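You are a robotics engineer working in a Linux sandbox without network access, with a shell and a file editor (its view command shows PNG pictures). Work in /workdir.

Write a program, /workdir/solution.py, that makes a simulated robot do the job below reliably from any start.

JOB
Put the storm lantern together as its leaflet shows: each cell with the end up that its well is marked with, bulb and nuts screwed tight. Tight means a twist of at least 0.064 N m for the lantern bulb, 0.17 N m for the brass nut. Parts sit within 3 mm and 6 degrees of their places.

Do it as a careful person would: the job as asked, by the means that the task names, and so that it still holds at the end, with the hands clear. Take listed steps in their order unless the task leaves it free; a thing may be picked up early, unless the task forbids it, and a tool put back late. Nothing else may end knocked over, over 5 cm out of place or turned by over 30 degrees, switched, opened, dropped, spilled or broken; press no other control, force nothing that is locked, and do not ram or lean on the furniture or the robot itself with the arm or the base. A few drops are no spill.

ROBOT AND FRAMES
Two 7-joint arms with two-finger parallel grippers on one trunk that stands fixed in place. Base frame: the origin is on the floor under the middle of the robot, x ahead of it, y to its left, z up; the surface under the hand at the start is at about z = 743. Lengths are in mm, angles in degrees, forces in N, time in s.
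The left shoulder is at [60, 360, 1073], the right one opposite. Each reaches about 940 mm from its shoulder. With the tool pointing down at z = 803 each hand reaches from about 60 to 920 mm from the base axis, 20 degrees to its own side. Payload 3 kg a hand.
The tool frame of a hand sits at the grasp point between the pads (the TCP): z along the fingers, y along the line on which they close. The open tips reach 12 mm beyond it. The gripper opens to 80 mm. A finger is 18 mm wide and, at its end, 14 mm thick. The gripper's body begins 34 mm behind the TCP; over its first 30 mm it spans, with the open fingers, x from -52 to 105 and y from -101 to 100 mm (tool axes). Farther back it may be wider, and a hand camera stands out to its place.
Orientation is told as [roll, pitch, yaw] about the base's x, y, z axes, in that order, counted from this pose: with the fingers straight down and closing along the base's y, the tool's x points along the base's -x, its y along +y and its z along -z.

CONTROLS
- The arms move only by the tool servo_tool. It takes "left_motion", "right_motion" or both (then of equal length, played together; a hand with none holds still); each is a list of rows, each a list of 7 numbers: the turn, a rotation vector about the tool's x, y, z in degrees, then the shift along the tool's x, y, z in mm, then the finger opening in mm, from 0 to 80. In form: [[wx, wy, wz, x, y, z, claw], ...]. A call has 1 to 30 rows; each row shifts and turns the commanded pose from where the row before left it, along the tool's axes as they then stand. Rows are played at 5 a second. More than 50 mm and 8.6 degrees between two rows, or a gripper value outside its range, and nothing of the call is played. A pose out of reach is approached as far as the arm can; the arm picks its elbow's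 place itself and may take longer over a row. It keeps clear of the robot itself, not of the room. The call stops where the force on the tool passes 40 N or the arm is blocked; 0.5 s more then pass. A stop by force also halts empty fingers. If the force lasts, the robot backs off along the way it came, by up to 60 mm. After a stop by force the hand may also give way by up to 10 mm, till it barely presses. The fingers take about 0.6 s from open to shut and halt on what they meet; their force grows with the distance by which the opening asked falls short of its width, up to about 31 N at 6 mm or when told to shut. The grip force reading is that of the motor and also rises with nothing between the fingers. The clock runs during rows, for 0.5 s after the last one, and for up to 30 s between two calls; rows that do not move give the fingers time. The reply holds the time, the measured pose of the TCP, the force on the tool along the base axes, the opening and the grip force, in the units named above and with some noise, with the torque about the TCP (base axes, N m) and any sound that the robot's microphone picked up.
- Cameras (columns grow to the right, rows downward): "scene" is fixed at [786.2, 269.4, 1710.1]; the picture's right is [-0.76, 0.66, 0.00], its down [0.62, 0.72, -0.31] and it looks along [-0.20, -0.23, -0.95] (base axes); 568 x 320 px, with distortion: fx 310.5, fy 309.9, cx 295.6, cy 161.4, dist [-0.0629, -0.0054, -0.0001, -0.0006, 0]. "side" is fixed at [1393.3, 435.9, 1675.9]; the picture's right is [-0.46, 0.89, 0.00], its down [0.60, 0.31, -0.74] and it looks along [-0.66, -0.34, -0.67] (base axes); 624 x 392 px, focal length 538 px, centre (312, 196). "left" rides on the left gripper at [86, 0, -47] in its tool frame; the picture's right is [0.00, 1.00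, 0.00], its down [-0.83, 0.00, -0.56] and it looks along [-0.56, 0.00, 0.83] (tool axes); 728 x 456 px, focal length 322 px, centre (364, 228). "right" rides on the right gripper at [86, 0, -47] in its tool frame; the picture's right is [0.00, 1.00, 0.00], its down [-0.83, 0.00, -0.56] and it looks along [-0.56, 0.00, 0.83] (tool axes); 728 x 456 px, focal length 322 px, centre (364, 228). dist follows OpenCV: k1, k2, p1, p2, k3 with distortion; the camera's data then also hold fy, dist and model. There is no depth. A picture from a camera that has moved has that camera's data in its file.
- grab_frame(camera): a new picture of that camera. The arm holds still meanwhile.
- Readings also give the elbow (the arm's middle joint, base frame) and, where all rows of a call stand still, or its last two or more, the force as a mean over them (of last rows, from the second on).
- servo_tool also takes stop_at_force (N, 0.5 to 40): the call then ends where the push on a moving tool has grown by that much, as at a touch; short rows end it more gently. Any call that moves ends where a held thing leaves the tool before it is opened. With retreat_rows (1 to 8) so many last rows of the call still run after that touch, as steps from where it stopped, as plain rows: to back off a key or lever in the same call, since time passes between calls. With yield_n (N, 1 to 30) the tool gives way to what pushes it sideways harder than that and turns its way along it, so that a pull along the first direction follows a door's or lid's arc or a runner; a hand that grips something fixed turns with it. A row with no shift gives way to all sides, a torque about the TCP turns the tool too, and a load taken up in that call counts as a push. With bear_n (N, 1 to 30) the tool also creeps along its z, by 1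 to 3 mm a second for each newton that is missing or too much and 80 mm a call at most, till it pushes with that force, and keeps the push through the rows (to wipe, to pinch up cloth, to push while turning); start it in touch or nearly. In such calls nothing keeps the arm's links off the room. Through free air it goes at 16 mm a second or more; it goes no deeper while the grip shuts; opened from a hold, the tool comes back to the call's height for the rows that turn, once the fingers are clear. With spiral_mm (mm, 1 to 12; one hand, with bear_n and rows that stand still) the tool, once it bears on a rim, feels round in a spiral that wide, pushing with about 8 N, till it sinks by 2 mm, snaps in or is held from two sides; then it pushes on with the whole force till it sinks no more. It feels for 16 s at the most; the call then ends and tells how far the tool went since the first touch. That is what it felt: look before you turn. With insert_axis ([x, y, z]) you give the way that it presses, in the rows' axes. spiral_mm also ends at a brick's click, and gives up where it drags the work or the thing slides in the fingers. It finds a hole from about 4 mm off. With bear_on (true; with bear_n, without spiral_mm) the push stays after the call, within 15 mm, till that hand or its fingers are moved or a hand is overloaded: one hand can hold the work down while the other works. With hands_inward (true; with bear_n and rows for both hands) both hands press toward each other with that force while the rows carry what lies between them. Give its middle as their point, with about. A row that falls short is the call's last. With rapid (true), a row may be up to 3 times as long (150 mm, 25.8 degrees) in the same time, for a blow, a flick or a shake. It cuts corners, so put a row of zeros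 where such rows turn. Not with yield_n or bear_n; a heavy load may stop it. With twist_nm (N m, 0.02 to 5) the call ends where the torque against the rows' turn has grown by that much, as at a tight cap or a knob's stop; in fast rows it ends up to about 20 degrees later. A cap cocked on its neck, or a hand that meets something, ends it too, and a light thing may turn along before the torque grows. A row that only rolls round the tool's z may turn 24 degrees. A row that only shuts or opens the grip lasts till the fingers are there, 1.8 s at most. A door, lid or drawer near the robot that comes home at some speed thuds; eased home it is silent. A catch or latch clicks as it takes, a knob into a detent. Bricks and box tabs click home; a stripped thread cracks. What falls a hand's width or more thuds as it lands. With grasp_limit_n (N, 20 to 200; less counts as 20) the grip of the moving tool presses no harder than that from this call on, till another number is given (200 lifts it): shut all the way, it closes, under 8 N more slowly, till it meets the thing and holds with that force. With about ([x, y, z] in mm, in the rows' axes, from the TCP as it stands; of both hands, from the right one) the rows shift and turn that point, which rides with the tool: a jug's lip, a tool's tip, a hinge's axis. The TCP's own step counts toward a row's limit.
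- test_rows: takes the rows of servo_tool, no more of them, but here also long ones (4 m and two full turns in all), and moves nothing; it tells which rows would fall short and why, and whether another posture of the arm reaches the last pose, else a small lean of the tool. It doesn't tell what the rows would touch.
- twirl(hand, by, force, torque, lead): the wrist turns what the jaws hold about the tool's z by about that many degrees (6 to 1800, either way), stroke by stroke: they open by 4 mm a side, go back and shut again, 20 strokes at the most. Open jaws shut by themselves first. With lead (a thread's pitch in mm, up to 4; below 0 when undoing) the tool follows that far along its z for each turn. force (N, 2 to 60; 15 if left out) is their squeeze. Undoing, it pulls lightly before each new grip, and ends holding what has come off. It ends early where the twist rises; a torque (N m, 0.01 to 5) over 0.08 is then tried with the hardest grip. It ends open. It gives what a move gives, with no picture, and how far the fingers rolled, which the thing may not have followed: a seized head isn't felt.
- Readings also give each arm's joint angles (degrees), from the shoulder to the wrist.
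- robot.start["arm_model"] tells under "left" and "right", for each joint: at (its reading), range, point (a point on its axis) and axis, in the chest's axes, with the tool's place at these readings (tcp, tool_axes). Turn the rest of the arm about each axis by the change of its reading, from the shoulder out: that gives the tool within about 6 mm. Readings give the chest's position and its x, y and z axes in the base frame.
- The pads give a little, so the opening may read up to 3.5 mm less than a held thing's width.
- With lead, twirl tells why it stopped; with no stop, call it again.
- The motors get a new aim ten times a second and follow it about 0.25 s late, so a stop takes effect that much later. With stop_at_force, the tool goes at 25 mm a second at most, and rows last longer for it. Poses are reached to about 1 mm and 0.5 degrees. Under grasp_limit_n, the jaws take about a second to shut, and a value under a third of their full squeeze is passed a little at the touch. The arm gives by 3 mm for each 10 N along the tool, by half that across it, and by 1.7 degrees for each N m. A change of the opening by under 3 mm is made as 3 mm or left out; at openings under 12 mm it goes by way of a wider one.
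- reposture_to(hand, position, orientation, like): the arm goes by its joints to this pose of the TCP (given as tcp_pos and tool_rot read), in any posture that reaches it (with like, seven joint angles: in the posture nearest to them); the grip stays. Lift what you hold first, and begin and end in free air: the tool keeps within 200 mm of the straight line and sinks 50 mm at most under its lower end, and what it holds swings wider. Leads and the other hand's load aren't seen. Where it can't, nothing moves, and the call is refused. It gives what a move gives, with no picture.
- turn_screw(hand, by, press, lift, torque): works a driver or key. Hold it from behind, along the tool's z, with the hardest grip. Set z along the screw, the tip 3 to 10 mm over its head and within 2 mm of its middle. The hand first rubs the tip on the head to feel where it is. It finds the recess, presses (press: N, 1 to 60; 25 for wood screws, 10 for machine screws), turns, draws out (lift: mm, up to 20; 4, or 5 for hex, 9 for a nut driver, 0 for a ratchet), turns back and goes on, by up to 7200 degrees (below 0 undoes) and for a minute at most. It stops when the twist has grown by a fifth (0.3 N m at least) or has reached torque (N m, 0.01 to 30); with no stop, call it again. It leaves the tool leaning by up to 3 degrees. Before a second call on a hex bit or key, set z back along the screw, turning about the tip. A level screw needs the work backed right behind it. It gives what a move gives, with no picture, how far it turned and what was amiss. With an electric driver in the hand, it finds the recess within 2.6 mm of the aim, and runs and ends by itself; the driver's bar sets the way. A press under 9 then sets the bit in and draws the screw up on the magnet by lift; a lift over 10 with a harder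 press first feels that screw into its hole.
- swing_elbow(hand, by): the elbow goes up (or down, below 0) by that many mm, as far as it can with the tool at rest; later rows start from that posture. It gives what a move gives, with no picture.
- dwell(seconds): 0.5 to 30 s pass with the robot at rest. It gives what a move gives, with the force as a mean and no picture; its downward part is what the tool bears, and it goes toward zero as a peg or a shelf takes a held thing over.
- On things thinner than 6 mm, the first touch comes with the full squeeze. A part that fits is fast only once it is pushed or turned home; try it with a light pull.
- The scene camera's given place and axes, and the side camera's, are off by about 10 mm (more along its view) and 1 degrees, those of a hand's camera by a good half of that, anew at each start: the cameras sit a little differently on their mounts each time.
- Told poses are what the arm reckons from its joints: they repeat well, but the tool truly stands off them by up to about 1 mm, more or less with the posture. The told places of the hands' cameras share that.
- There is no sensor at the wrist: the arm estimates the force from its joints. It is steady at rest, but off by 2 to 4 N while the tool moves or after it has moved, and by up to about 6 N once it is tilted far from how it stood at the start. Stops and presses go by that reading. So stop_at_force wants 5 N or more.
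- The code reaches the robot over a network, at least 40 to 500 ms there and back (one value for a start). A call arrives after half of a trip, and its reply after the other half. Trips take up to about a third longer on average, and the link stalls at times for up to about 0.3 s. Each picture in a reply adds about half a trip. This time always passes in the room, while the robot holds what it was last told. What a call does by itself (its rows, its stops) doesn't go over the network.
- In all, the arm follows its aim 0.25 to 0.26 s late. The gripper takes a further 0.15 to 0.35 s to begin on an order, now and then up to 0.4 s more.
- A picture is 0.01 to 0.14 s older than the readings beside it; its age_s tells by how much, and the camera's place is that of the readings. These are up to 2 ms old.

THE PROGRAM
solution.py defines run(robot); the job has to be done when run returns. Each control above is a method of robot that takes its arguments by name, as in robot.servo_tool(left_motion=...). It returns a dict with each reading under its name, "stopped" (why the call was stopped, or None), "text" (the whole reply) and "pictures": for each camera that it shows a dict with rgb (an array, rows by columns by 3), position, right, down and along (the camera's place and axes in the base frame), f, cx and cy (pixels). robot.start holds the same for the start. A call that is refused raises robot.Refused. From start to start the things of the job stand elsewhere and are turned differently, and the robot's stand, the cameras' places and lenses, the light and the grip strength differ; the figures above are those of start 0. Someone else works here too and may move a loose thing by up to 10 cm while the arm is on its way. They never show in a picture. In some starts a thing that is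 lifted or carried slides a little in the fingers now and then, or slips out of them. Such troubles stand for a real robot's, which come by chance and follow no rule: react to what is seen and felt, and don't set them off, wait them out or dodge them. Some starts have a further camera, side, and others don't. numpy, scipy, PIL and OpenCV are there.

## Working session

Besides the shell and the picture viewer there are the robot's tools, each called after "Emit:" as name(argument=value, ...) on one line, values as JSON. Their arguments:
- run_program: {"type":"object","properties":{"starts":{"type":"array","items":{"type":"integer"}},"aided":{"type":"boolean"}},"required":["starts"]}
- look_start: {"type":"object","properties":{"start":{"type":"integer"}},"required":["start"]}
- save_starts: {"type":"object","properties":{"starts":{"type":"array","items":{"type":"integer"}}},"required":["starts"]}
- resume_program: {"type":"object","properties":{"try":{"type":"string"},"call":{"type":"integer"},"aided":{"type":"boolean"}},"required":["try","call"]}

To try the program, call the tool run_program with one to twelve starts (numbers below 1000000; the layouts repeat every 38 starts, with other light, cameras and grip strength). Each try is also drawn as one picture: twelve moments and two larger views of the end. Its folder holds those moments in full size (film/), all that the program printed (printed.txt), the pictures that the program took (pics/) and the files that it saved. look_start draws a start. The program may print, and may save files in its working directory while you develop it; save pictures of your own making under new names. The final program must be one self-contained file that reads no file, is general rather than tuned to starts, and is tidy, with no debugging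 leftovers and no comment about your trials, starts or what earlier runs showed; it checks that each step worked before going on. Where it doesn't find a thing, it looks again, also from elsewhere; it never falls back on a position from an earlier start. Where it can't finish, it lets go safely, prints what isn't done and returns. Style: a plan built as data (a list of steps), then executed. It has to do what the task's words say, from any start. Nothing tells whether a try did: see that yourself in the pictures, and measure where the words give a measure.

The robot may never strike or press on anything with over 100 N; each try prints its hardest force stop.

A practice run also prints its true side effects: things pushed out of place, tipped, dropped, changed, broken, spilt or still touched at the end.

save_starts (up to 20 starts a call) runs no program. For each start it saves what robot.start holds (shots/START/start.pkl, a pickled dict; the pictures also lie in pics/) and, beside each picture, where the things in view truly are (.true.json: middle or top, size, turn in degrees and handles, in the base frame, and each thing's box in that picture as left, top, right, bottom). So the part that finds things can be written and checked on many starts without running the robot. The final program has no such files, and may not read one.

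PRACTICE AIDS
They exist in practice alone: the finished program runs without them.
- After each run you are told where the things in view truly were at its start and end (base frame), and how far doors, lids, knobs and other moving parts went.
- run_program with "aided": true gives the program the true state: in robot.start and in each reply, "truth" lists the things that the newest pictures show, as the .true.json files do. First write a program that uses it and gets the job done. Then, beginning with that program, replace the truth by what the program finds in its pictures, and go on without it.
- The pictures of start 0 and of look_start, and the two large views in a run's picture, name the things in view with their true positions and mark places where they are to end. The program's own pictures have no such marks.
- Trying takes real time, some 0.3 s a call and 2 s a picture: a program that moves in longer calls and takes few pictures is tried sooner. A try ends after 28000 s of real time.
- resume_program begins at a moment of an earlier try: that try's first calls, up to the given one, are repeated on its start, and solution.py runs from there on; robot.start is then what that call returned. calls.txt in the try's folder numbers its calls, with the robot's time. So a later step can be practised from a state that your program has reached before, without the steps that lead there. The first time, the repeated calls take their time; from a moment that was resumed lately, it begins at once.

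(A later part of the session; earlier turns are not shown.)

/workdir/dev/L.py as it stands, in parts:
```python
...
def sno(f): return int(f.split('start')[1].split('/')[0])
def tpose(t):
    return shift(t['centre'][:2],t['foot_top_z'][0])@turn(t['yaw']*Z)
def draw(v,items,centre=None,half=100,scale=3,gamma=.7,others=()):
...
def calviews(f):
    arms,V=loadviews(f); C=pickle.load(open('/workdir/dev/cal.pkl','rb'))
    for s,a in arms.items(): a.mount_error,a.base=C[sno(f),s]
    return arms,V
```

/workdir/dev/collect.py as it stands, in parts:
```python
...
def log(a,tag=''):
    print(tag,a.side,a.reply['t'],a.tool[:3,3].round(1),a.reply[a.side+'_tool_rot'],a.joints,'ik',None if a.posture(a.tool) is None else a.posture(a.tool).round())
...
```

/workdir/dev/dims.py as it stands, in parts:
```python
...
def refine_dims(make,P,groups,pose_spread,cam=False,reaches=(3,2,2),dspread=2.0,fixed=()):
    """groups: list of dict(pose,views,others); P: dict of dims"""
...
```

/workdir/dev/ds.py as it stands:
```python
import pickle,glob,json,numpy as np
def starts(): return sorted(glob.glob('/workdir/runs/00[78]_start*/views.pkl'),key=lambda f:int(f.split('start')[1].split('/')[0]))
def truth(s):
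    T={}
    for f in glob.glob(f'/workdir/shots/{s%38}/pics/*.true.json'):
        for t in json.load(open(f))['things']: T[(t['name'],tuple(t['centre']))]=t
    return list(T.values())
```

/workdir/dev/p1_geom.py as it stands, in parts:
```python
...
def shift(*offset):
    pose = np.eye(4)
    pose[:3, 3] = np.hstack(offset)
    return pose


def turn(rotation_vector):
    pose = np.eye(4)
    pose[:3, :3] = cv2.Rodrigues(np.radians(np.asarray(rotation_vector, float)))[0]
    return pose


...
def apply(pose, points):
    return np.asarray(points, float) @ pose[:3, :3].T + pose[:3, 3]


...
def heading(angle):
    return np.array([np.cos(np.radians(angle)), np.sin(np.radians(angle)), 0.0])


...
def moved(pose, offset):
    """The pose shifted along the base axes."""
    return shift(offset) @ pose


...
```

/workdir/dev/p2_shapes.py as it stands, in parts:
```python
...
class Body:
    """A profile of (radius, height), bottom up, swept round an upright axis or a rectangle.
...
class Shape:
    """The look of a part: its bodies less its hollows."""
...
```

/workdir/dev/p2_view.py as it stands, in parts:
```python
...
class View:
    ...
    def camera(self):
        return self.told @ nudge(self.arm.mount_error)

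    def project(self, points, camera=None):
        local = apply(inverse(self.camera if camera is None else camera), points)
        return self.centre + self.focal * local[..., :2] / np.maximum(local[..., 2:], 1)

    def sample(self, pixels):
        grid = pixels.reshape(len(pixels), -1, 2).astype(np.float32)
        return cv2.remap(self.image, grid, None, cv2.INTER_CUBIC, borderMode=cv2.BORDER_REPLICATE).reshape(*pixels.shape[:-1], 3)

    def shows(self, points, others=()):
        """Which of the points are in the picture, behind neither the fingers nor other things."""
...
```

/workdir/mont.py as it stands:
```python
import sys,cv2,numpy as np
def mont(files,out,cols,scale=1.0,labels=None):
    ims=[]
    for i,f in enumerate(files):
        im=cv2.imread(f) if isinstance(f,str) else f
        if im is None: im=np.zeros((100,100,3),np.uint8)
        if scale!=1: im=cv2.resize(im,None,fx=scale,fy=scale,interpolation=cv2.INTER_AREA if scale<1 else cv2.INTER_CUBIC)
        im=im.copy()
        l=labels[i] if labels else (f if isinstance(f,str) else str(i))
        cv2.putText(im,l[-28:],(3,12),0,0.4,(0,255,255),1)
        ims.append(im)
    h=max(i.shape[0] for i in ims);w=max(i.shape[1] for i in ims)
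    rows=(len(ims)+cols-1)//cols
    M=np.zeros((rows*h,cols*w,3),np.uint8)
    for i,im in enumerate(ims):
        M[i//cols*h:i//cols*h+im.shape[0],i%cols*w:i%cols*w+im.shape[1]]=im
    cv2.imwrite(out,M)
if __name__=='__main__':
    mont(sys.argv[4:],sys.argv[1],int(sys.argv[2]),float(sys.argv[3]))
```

View /workdir/pics/m.png

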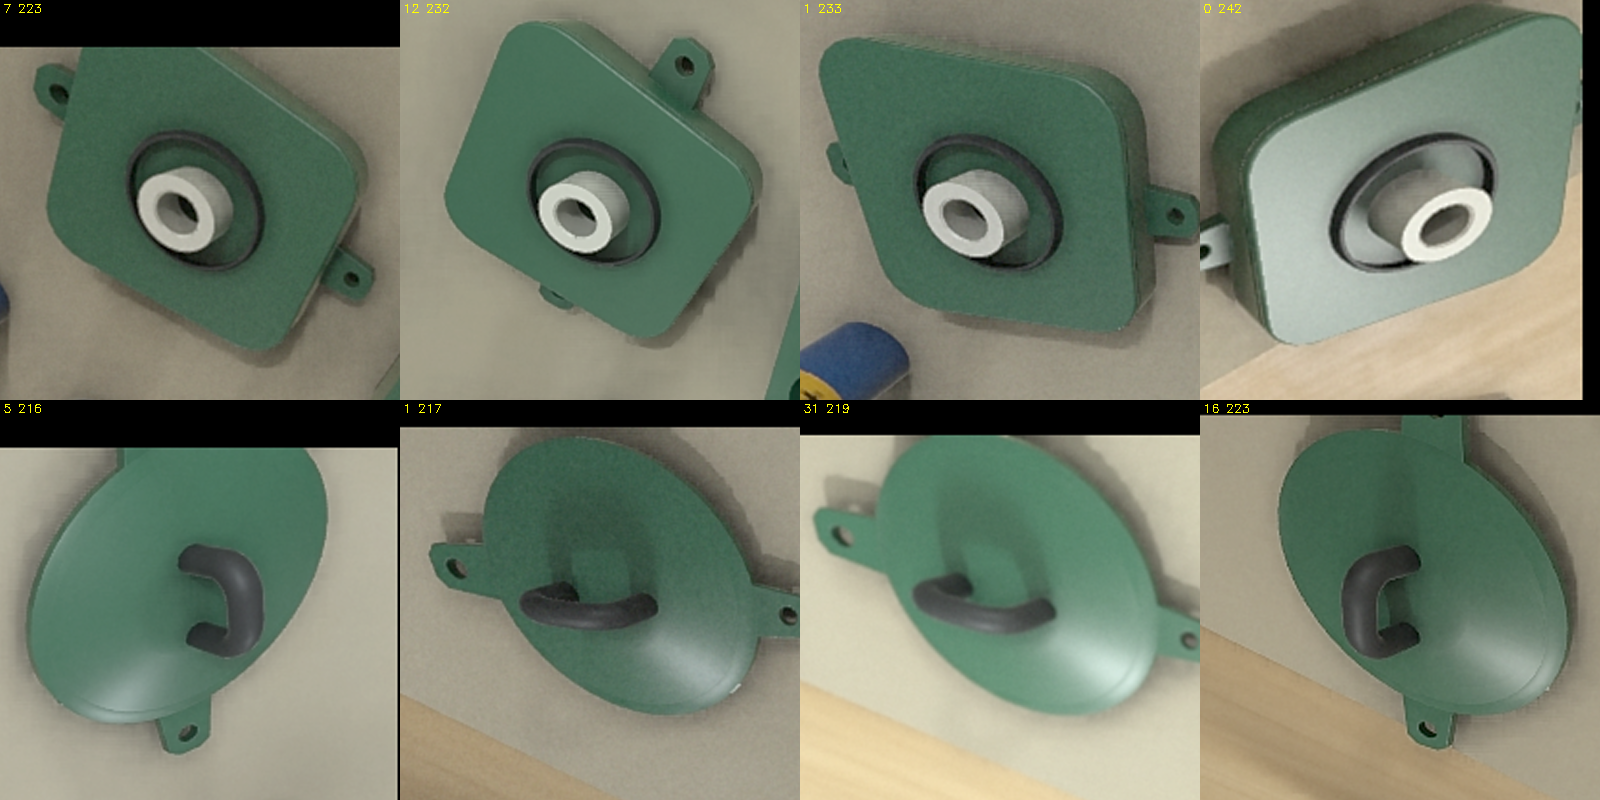

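View /workdir/pics/m2.png

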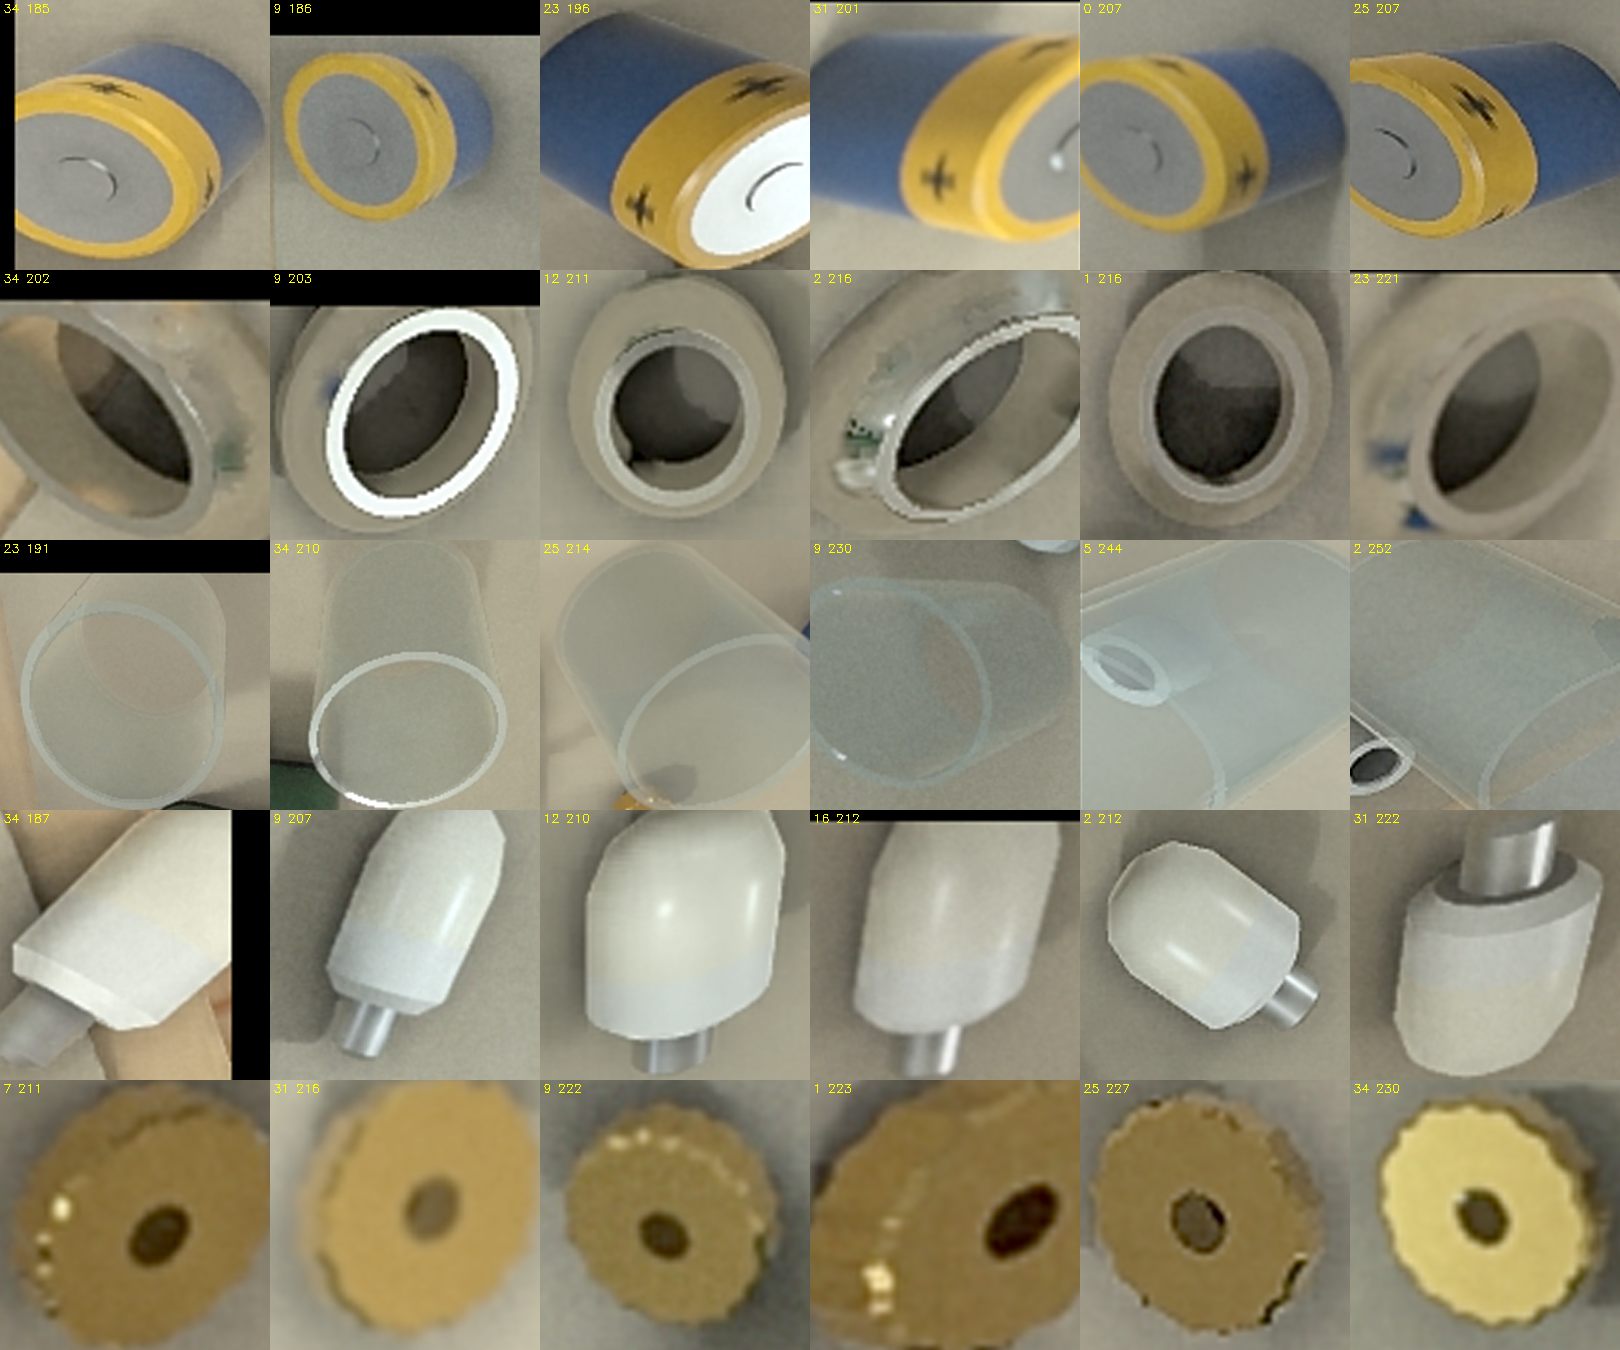

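```bash
cd /workdir; cat > dev/makes.py <<'E'
def ears(z0,z1,hr,hx,ey,ex,er):
    return [b for s in (1,-1) for b in (Body([(er,z0),(er,z1)],sharp=[1],at=(s*(ex-er-10),0),core=(10,ey-er)),
             Body([(hr,z0),(hr,z1)],sharp=[1],at=(s*hx,0),hollow=True))]
def lid(r,c,zc,rt,top,ez,hr,hx,ey,ex,er,ro,ri,rz,sr,si,sz):
    return Shape(Body([(r,0),(r,zc),(rt,top)],sharp=[2],core=(c,c)),*ears(0,ez,hr,hx,ey,ex,er),
      Body([(ro,top),(ro,rz)],sharp=[0]),Body([(ri,top),(ri,rz)],sharp=[0,1],hollow=True),
      Body([(sr,top),(sr,sz)],sharp=[0,1]),Body([(si,30),(si,sz)],sharp=[1],hollow=True))
def hood(r,z0,z1,dz,e0,ez,hr,hx,ey,ex,er):
    return Shape(Body([(r,z0),(r,z1),(15,dz)]),*ears(e0,ez,hr,hx,ey,ex,er),Body([(4,dz),(4,54)],core=(14,0.01),outlined=False))
def cell(r,band,zc,rt,top,cap):
    return Shape(Body([(r,0),(r,band),(r,zc),(rt,top),(cap,top+.01)],sharp=[1,4]))
def cone(r0,r1,z1,z2,rt,top,ri,zb):
    return Shape(Body([(r0,0),(r1,z1),(r1,z2),(rt,top)],sharp=[3]),Body([(ri,zb),(ri,top)],sharp=[0,1],hollow=True))
def globe(r,ri,top):
    return Shape(Body([(r,0),(r,top)],sharp=[1]),Body([(ri,0),(ri,top)],sharp=[1],hollow=True),clear=True)
def bulb(br,z1,r1,z2,r,z3,r4,z4,r5,z5,top):
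    return Shape(Body([(br,0),(br,z1),(r1,z1+.01),(r,z2),(r,z3),(r4,z4),(r5,z5),(1,top)],sharp=[0,1,2]))
def nut(cr,cz,r,zc,rt,top,hr):
    return Shape(Body([(cr,0),(cr,cz),(r,cz+.01),(r,zc),(rt,top)]),Body([(hr,0),(hr,top)],sharp=[1],hollow=True))
MK={'battery lid':(lid,dict(r=18.3,c=31.6,zc=25,rt=17.3,top=26,ez=8,hr=3.4,hx=62,ey=9,ex=71,er=5,ro=25.5,ri=23,rz=30,sr=13,si=7,sz=44)),
'lantern hood':(hood,dict(r=50,z0=7,z1=11,dz=24,e0=6,ez=11,hr=3.4,hx=62,ey=9,ex=71,er=5)),
'lantern cell':(cell,dict(r=16.5,band=42,zc=59,rt=15.5,top=60,cap=13)),
'reflector cone':(cone,dict(r0=21,r1=22,z1=6,z2=8,rt=16.5,top=17,ri=13.6,zb=0)),
'lantern globe':(globe,dict(r=29.5,ri=27,top=76)),
'lantern bulb':(bulb,dict(br=6,z1=12,r1=11,z2=16,r=15,z3=42,r4=12.5,z4=50,r5=7,z5=56,top=58)),
'brass nut':(nut,dict(cr=8,cz=6,r=12.3,zc=15,rt=11.5,top=16,hr=2.7))}
E
cat > /tmp/t3.py <<'E'
exec(open('/workdir/dev/L.py').read()); exec(open('/workdir/dev/dims.py').read()); exec(open('/workdir/dev/makes.py').read())
D={}
for f in starts():
    if sno(f) in (4,0): continue
    D[sno(f)]=calviews(f)
ims=[]
for n in sys.argv[1:]:
    make,P=MK[n]; S=make(**P); G=[]
    for s,(arms,V) in D.items():
        for t in [t for t in truth(s) if t['name']==n][:2]:
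          for a in arms.values():
            c=np.array([t['centre']],float)
            vs=[v for v in V if v.arm is a and v.shows(c)[0] and np.linalg.norm(c-v.camera[:3,3])<400]
            if len(vs)<2 or (t['tilt']>2 and 'bulb' not in n): continue
            if 'bulb' in n:
                c=[fit(S,shift(t['centre'])@turn((t['yaw']+k)*Z)@turn(90*Y)@shift(0,0,-29),vs,[10,.5,0,.5,3,3]) for k in (0,90,180,270)]
                p,q=max(c,key=lambda x:x[1]); sp=[5,.3,0,.3,3,3]; prior=p
            else:
                prior=moved(tpose(t),(a.base[2,3]-743)*Z); sp=[0,0,3 if t['size'][0]>100 else 0,3,3,.15]
                p,q=fit(S,prior,vs,sp)
            G.append(dict(pose=p,views=vs,prior=prior,spread=sp,others=[(BASE,a.base)]))
    print(n,len(G)); Q=refine_dims(make,P,G,None,reaches=(3,3,2,2),dspread=.7); S=make(**Q)
    c=sorted([(np.linalg.norm(g['pose'][:3,3]-v.camera[:3,3]),i,k) for i,g in enumerate(G) for k,v in enumerate(g['views'])])
    for d,i,k in c[:18:3]:
        v=G[i]['views'][k]; half=int(max(S.radius,S.height/2)*1.35*322/d)+6
        ims.append(cv2.resize(draw(v,[(S,G[i]['pose'])],apply(G[i]['pose'],[0,0,S.height/2]),half,320/(2*half)),(320,320)))
mont(ims,'pics/m_%d.png'%len(sys.argv),6)
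E
(python /tmp/t3.py 'battery lid' 'lantern hood' 'lantern globe' & python /tmp/t3.py 'lantern cell' 'reflector cone' 'lantern bulb' 'brass nut'; wait)
```

```text
lantern cell 23
med 0.280 r=16.14(0.01) band=41.21(0.06) zc=59.52(0.06) rt=15.63(0.23) top=59.94(0.05) cap=12.91(0.02)
reflector cone 18
med 0.215 r0=21.39(0.06) r1=22.08(0.03) z1=4.40(0.41) z2=8.65(0.13) rt=16.39(0.02) top=17.32(0.06) ri=13.38(0.02) zb=0.94(0.09)
lantern bulb 21
med 0.177 br=6.63(0.04) z1=11.96(0.05) r1=10.83(0.05) z2=16.22(0.09) r=15.09(0.02) z3=42.15(0.19) r4=12.12(0.09) z4=51.03(0.14) r5=6.19(0.18) z5=56.14(0.11) top=56.68(0.12)
brass nut 29
med 0.247 cr=7.73(0.08) cz=6.25(0.09) r=12.13(0.03) zc=14.97(0.10) rt=11.16(0.09) top=16.22(0.07) hr=2.81(0.03)
battery lid 18
med 0.215 r=18.38(0.08) c=31.41(0.07) zc=24.86(0.12) rt=18.13(0.07) top=25.39(0.04) ez=7.64(0.06) hr=3.21(0.04) hx=62.04(0.05) ey=8.71(0.04) ex=70.82(0.06) er=7.29(0.18) ro=25.19(0.02) ri=23.67(0.02) rz=29.53(0.05) sr=13.14(0.02) si=7.22(0.03) sz=43.83(0.04)
lantern hood 18
med 0.208 r=49.84(0.02) z0=5.98(0.09) z1=11.13(0.06) dz=24.00(0.70) e0=6.72(0.11) ez=10.67(0.06) hr=3.33(0.03) hx=62.02(0.04) ey=9.01(0.03) ex=71.00(0.06) er=7.75(0.17)
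lantern globe 12
med 0.209 r=29.22(0.01) ri=26.80(0.02) top=76.03(0.05)
```

View /workdir/pics/m_4.png

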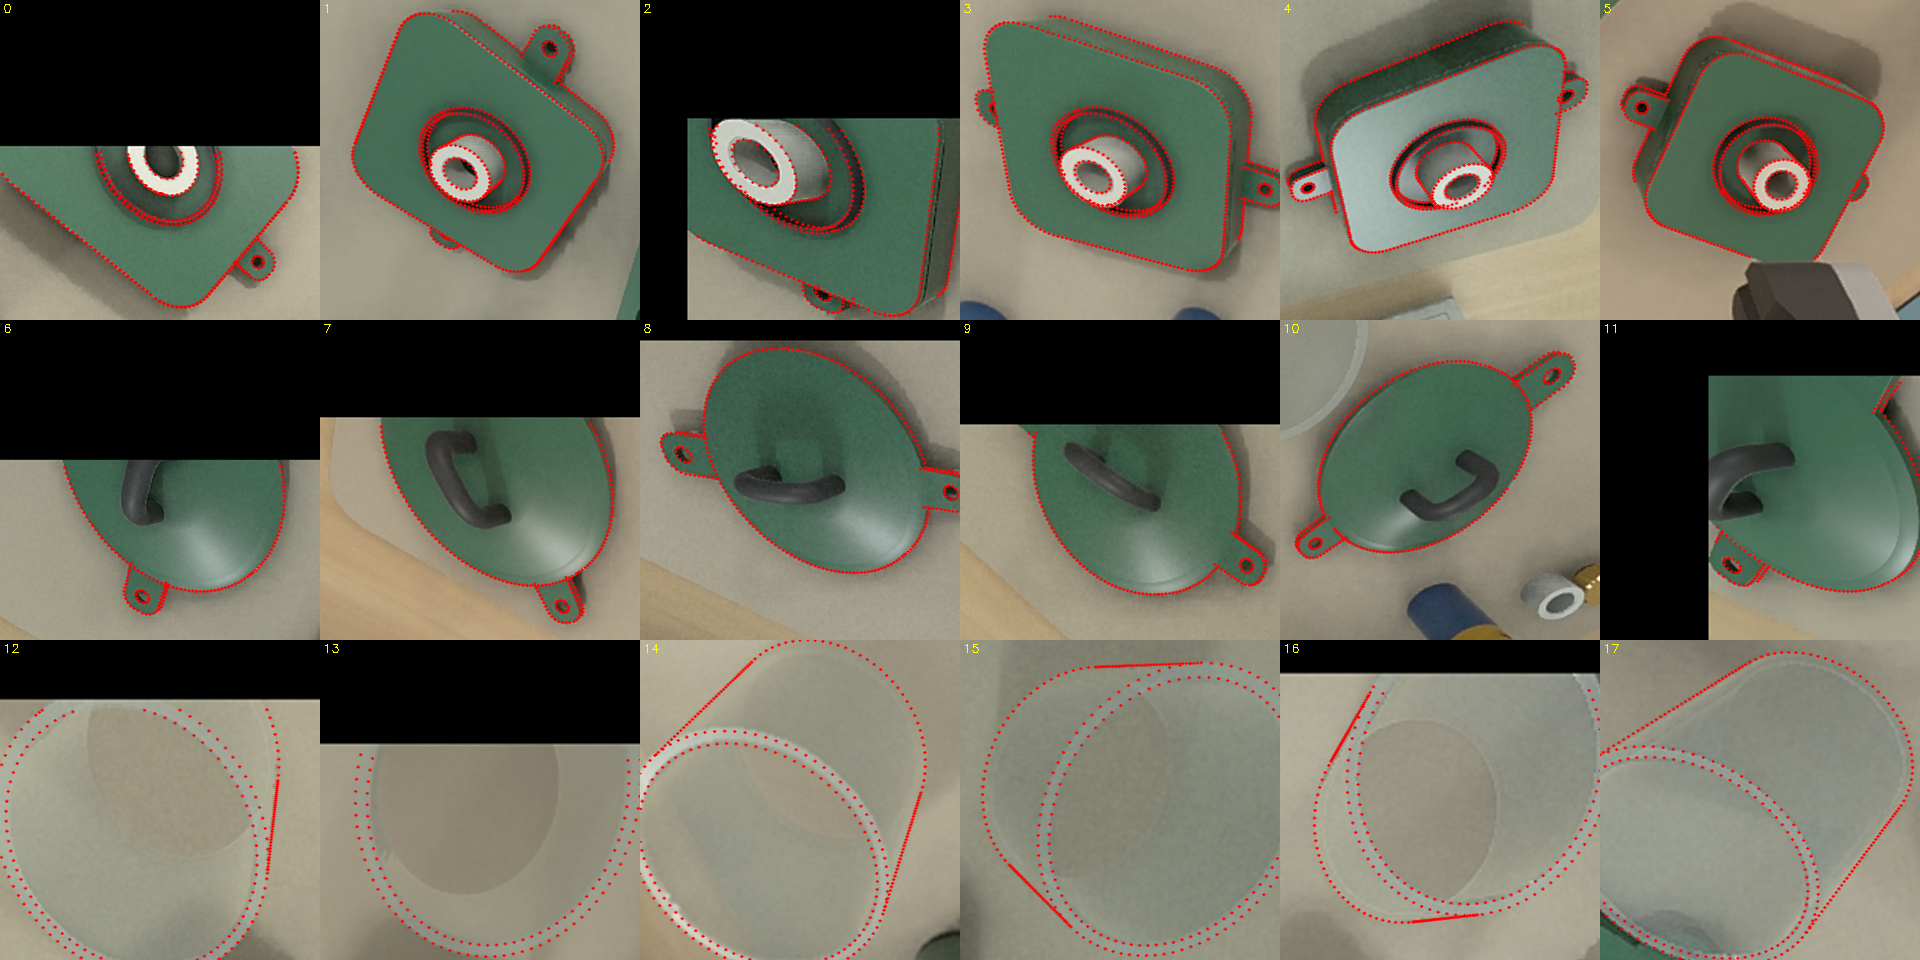

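View /workdir/pics/m_5.png

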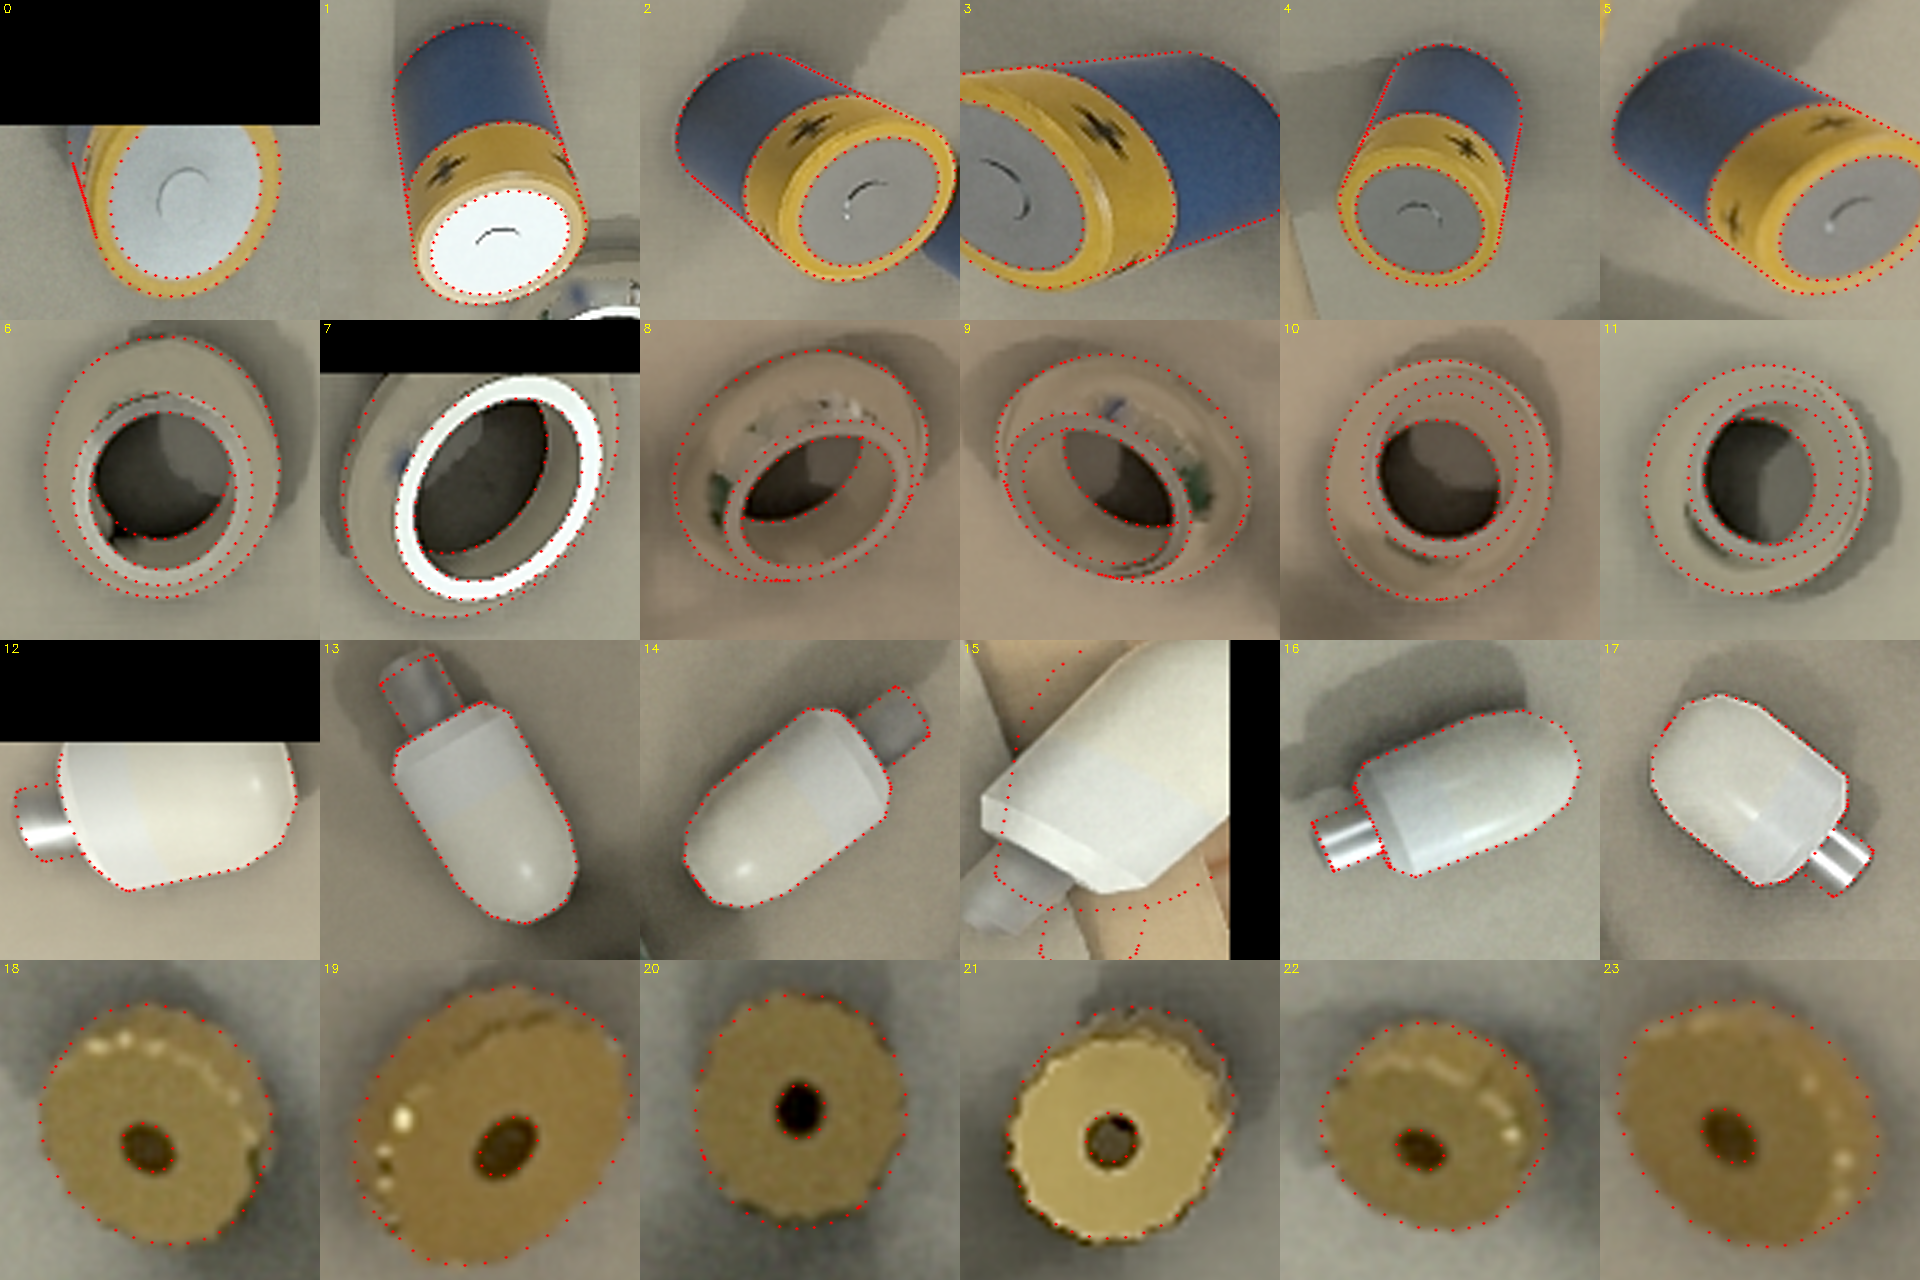

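```bash
cd /workdir; cat > dev/p2_parts.py <<'E'

def ears(bottom, top):
    return [body for side in (1, -1) for body in (
        Body([(7.5, bottom), (7.5, top)], sharp=[1], at=(side * 53.5, 0), core=(10, 1.4)),
        Body([(3.3, bottom), (3.3, top)], sharp=[1], at=(side * ROD_X, 0), hollow=True))]


ROD_X, ROD_TOP, WELL_XY, DECK = 62.0, 172.0, 23.0, 48.0
CORNERS = ((1, 1), (-1, 1), (-1, -1), (1, -1))
BASE = Shape(
    Body([(18.3, 1), (18.3, DECK)], sharp=[1], core=(31.6, 31.6)),
    *[Body([(16.95, 8), (16.95, DECK)], sharp=[1], at=np.multiply(c, WELL_XY), hollow=True) for c in CORNERS],
    *[Body([(2.8, 23), (2.8, 150), (2.95, 151), (2.95, 170.4), (2, ROD_TOP)], sharp=[4], at=(x, 0))
      for x in (ROD_X, -ROD_X)],
    *[Body([(1, 0), (1, 20)], at=(x, 0), core=(9, 8), outlined=False) for x in (60, -60)])
LID = Shape(
    Body([(18.3, 0), (18.3, 25.4)], sharp=[1], core=(31.5, 31.5)), *ears(0, 7.7),
    Body([(25.2, 25.4), (25.2, 29.5)], sharp=[0]), Body([(23.7, 25.4), (23.7, 29.5)], sharp=[0, 1], hollow=True),
    Body([(13.1, 25.4), (13.1, 43.9)], sharp=[0, 1]), Body([(7.2, 30), (7.2, 43.9)], sharp=[1], hollow=True))
HOOD = Shape(
    Body([(49.9, 6), (49.9, 11), (15, 24)]), *ears(6.5, 10.7),
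    Body([(4, 24), (4, 54)], core=(14, 0.1), outlined=False))
CELL = Shape(Body([(16.2, 0), (16.2, 41.2), (16.2, 59.4), (15.6, 60), (12.9, 60.01)], sharp=[1, 4]))
CONE = Shape(
    Body([(21.4, 0), (22, 4.4), (22, 8.6), (16.4, 17.2)], sharp=[3]),
    Body([(13.4, 0.8), (13.4, 17.2)], sharp=[0, 1], hollow=True))
GLOBE = Shape(
    Body([(29.25, 0), (29.25, 76)], sharp=[1]), Body([(26.8, 0), (26.8, 76)], sharp=[0, 1], hollow=True), clear=True)
BULB = Shape(Body([(6.6, 0), (6.6, 12), (10.8, 12.01), (15.1, 16.2), (15.1, 42.2), (12.1, 51), (6.2, 56.1), (1, 57.5)],
                  sharp=[0, 1, 2]))
NUT = Shape(
    Body([(7.7, 0), (7.7, 6.2), (12.1, 6.21), (12.1, 15), (11.2, 16.1)]),
    Body([(2.8, 0), (2.8, 16.1)], sharp=[1], hollow=True))
E
cat > /tmp/t4.py <<'E'
exec(open('/workdir/dev/L.py').read())
def circ(r,z,n=12): return np.array([r*heading(360*k/n)+z*Z for k in range(n)])
SP={'battery lid':(LID,[('green',circ(40,25.5)),('socket',circ(10,44)),('mat',circ(80,0))]),'lantern hood':(HOOD,[('green',circ(40,15.5))]),
'lantern cell':(CELL,[('yellow',circ(14.5,60.1)),('blue',circ(16.3,22)),('band',circ(16.3,46))]),'brass nut':(NUT,[('brass',circ(7.5,16.2)),('nuthole',circ(.5,16.2))]),
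'reflector cone':(CONE,[('conehole',circ(7,1)),('coneside',circ(19.5,13))]),'lantern globe':(GLOBE,[('glass',circ(29.3,38))]),'lantern bulb':(None,[('white',circ(4,15))])}
R={}
for f in starts():
    arms,V=calviews(f)
    for t in truth(sno(f)):
        if t['name'] not in SP: continue
        S,sp=SP[t['name']]; p=tpose(t)
        for v in V:
            if np.linalg.norm(p[:3,3]-v.camera[:3,3])>420: continue
            g=circ(45 if t['size'][0]<100 else 85,0); g=apply(p,g); g=g[v.shows(g)]
            if len(g)<4: continue
            mat=np.median(v.sample(v.project(g)),0)
            for n,pts in sp:
                P=apply(p,pts); P=P[v.shows(P,[(BASE,v.arm.base)]+([(S,p)] if S else []))]
                if len(P)<3: continue
                c=np.median(v.sample(v.project(P)),0)+3
                R.setdefault(n,[]).append([np.log(c[0]/c[1]),np.log(c[2]/c[1]),np.log(c[1]/100),*(np.log([c[0]/c[1],c[2]/c[1],c[1]])-np.log([mat[0]/mat[1],mat[2]/mat[1],mat[1]]))])
for n,r in R.items():
    q=np.percentile(r,[2,50,98],axis=0); print('%-9s'%n,len(r),' | '.join('%5.2f %5.2f %5.2f'%tuple(q[:,k]) for k in range(6)))
E
python /tmp/t4.py
```

```text
yellow    224  0.05  0.21  0.33 | -1.16 -0.68 -0.23 |  0.00  0.28  0.63 |  0.01  0.15  0.21 | -0.96 -0.47 -0.03 | -0.04  0.14  0.42
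blue      236 -0.40 -0.17  0.05 | -0.13  0.22  0.39 | -0.93 -0.63 -0.06 | -0.45 -0.23 -0.00 |  0.05  0.43  0.62 | -1.02 -0.79 -0.21
band      226  0.11  0.25  0.36 | -1.29 -0.93 -0.26 | -0.34  0.02  0.29 |  0.03  0.18  0.26 | -1.12 -0.72 -0.00 | -0.44 -0.14  0.06
green     205 -0.61 -0.50 -0.17 | -0.35 -0.28 -0.10 | -0.44 -0.23  0.25 | -0.67 -0.56 -0.22 | -0.12 -0.09  0.09 | -0.57 -0.47  0.00
socket    86 -0.07 -0.01  0.08 | -0.13 -0.08 -0.04 |  0.21  0.65  0.91 | -0.12 -0.06  0.05 |  0.07  0.12  0.19 | -0.01  0.46  0.68
mat       95 -0.00  0.05  0.15 | -0.30 -0.19 -0.15 | -0.02  0.20  0.47 | -0.03 -0.00  0.09 | -0.06  0.01  0.05 | -0.07 -0.00  0.17
conehole  88 -0.03  0.04  0.18 | -0.35 -0.22 -0.06 | -1.84 -0.96  0.23 | -0.09 -0.01  0.07 | -0.14 -0.01  0.14 | -2.01 -1.20 -0.02
coneside  93  0.00  0.07  0.17 | -0.30 -0.23 -0.17 | -0.13  0.09  0.22 | -0.05  0.01  0.03 | -0.05 -0.03  0.04 | -0.22 -0.13 -0.04
glass     77 -0.08 -0.01  0.06 | -0.21 -0.16 -0.09 |  0.03  0.22  0.45 | -0.08 -0.04  0.03 | -0.04  0.02  0.08 | -0.10 -0.01  0.06
white     100 -0.07 -0.02  0.07 | -0.15 -0.07 -0.01 |  0.23  0.63  0.93 | -0.10 -0.07 -0.04 |  0.05  0.12  0.19 |  0.17  0.44  0.53
brass     179 -0.02  0.24  0.35 | -0.90 -0.77 -0.19 | -0.38 -0.08  0.86 | -0.06  0.19  0.23 | -0.68 -0.58 -0.01 | -0.58 -0.31  0.61
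nuthole   172  0.04  0.42  1.19 | -1.90 -1.04 -0.17 | -3.33 -1.35  0.31 |  0.03  0.39  1.17 | -1.70 -0.84  0.00 | -3.55 -1.58 -0.03
```

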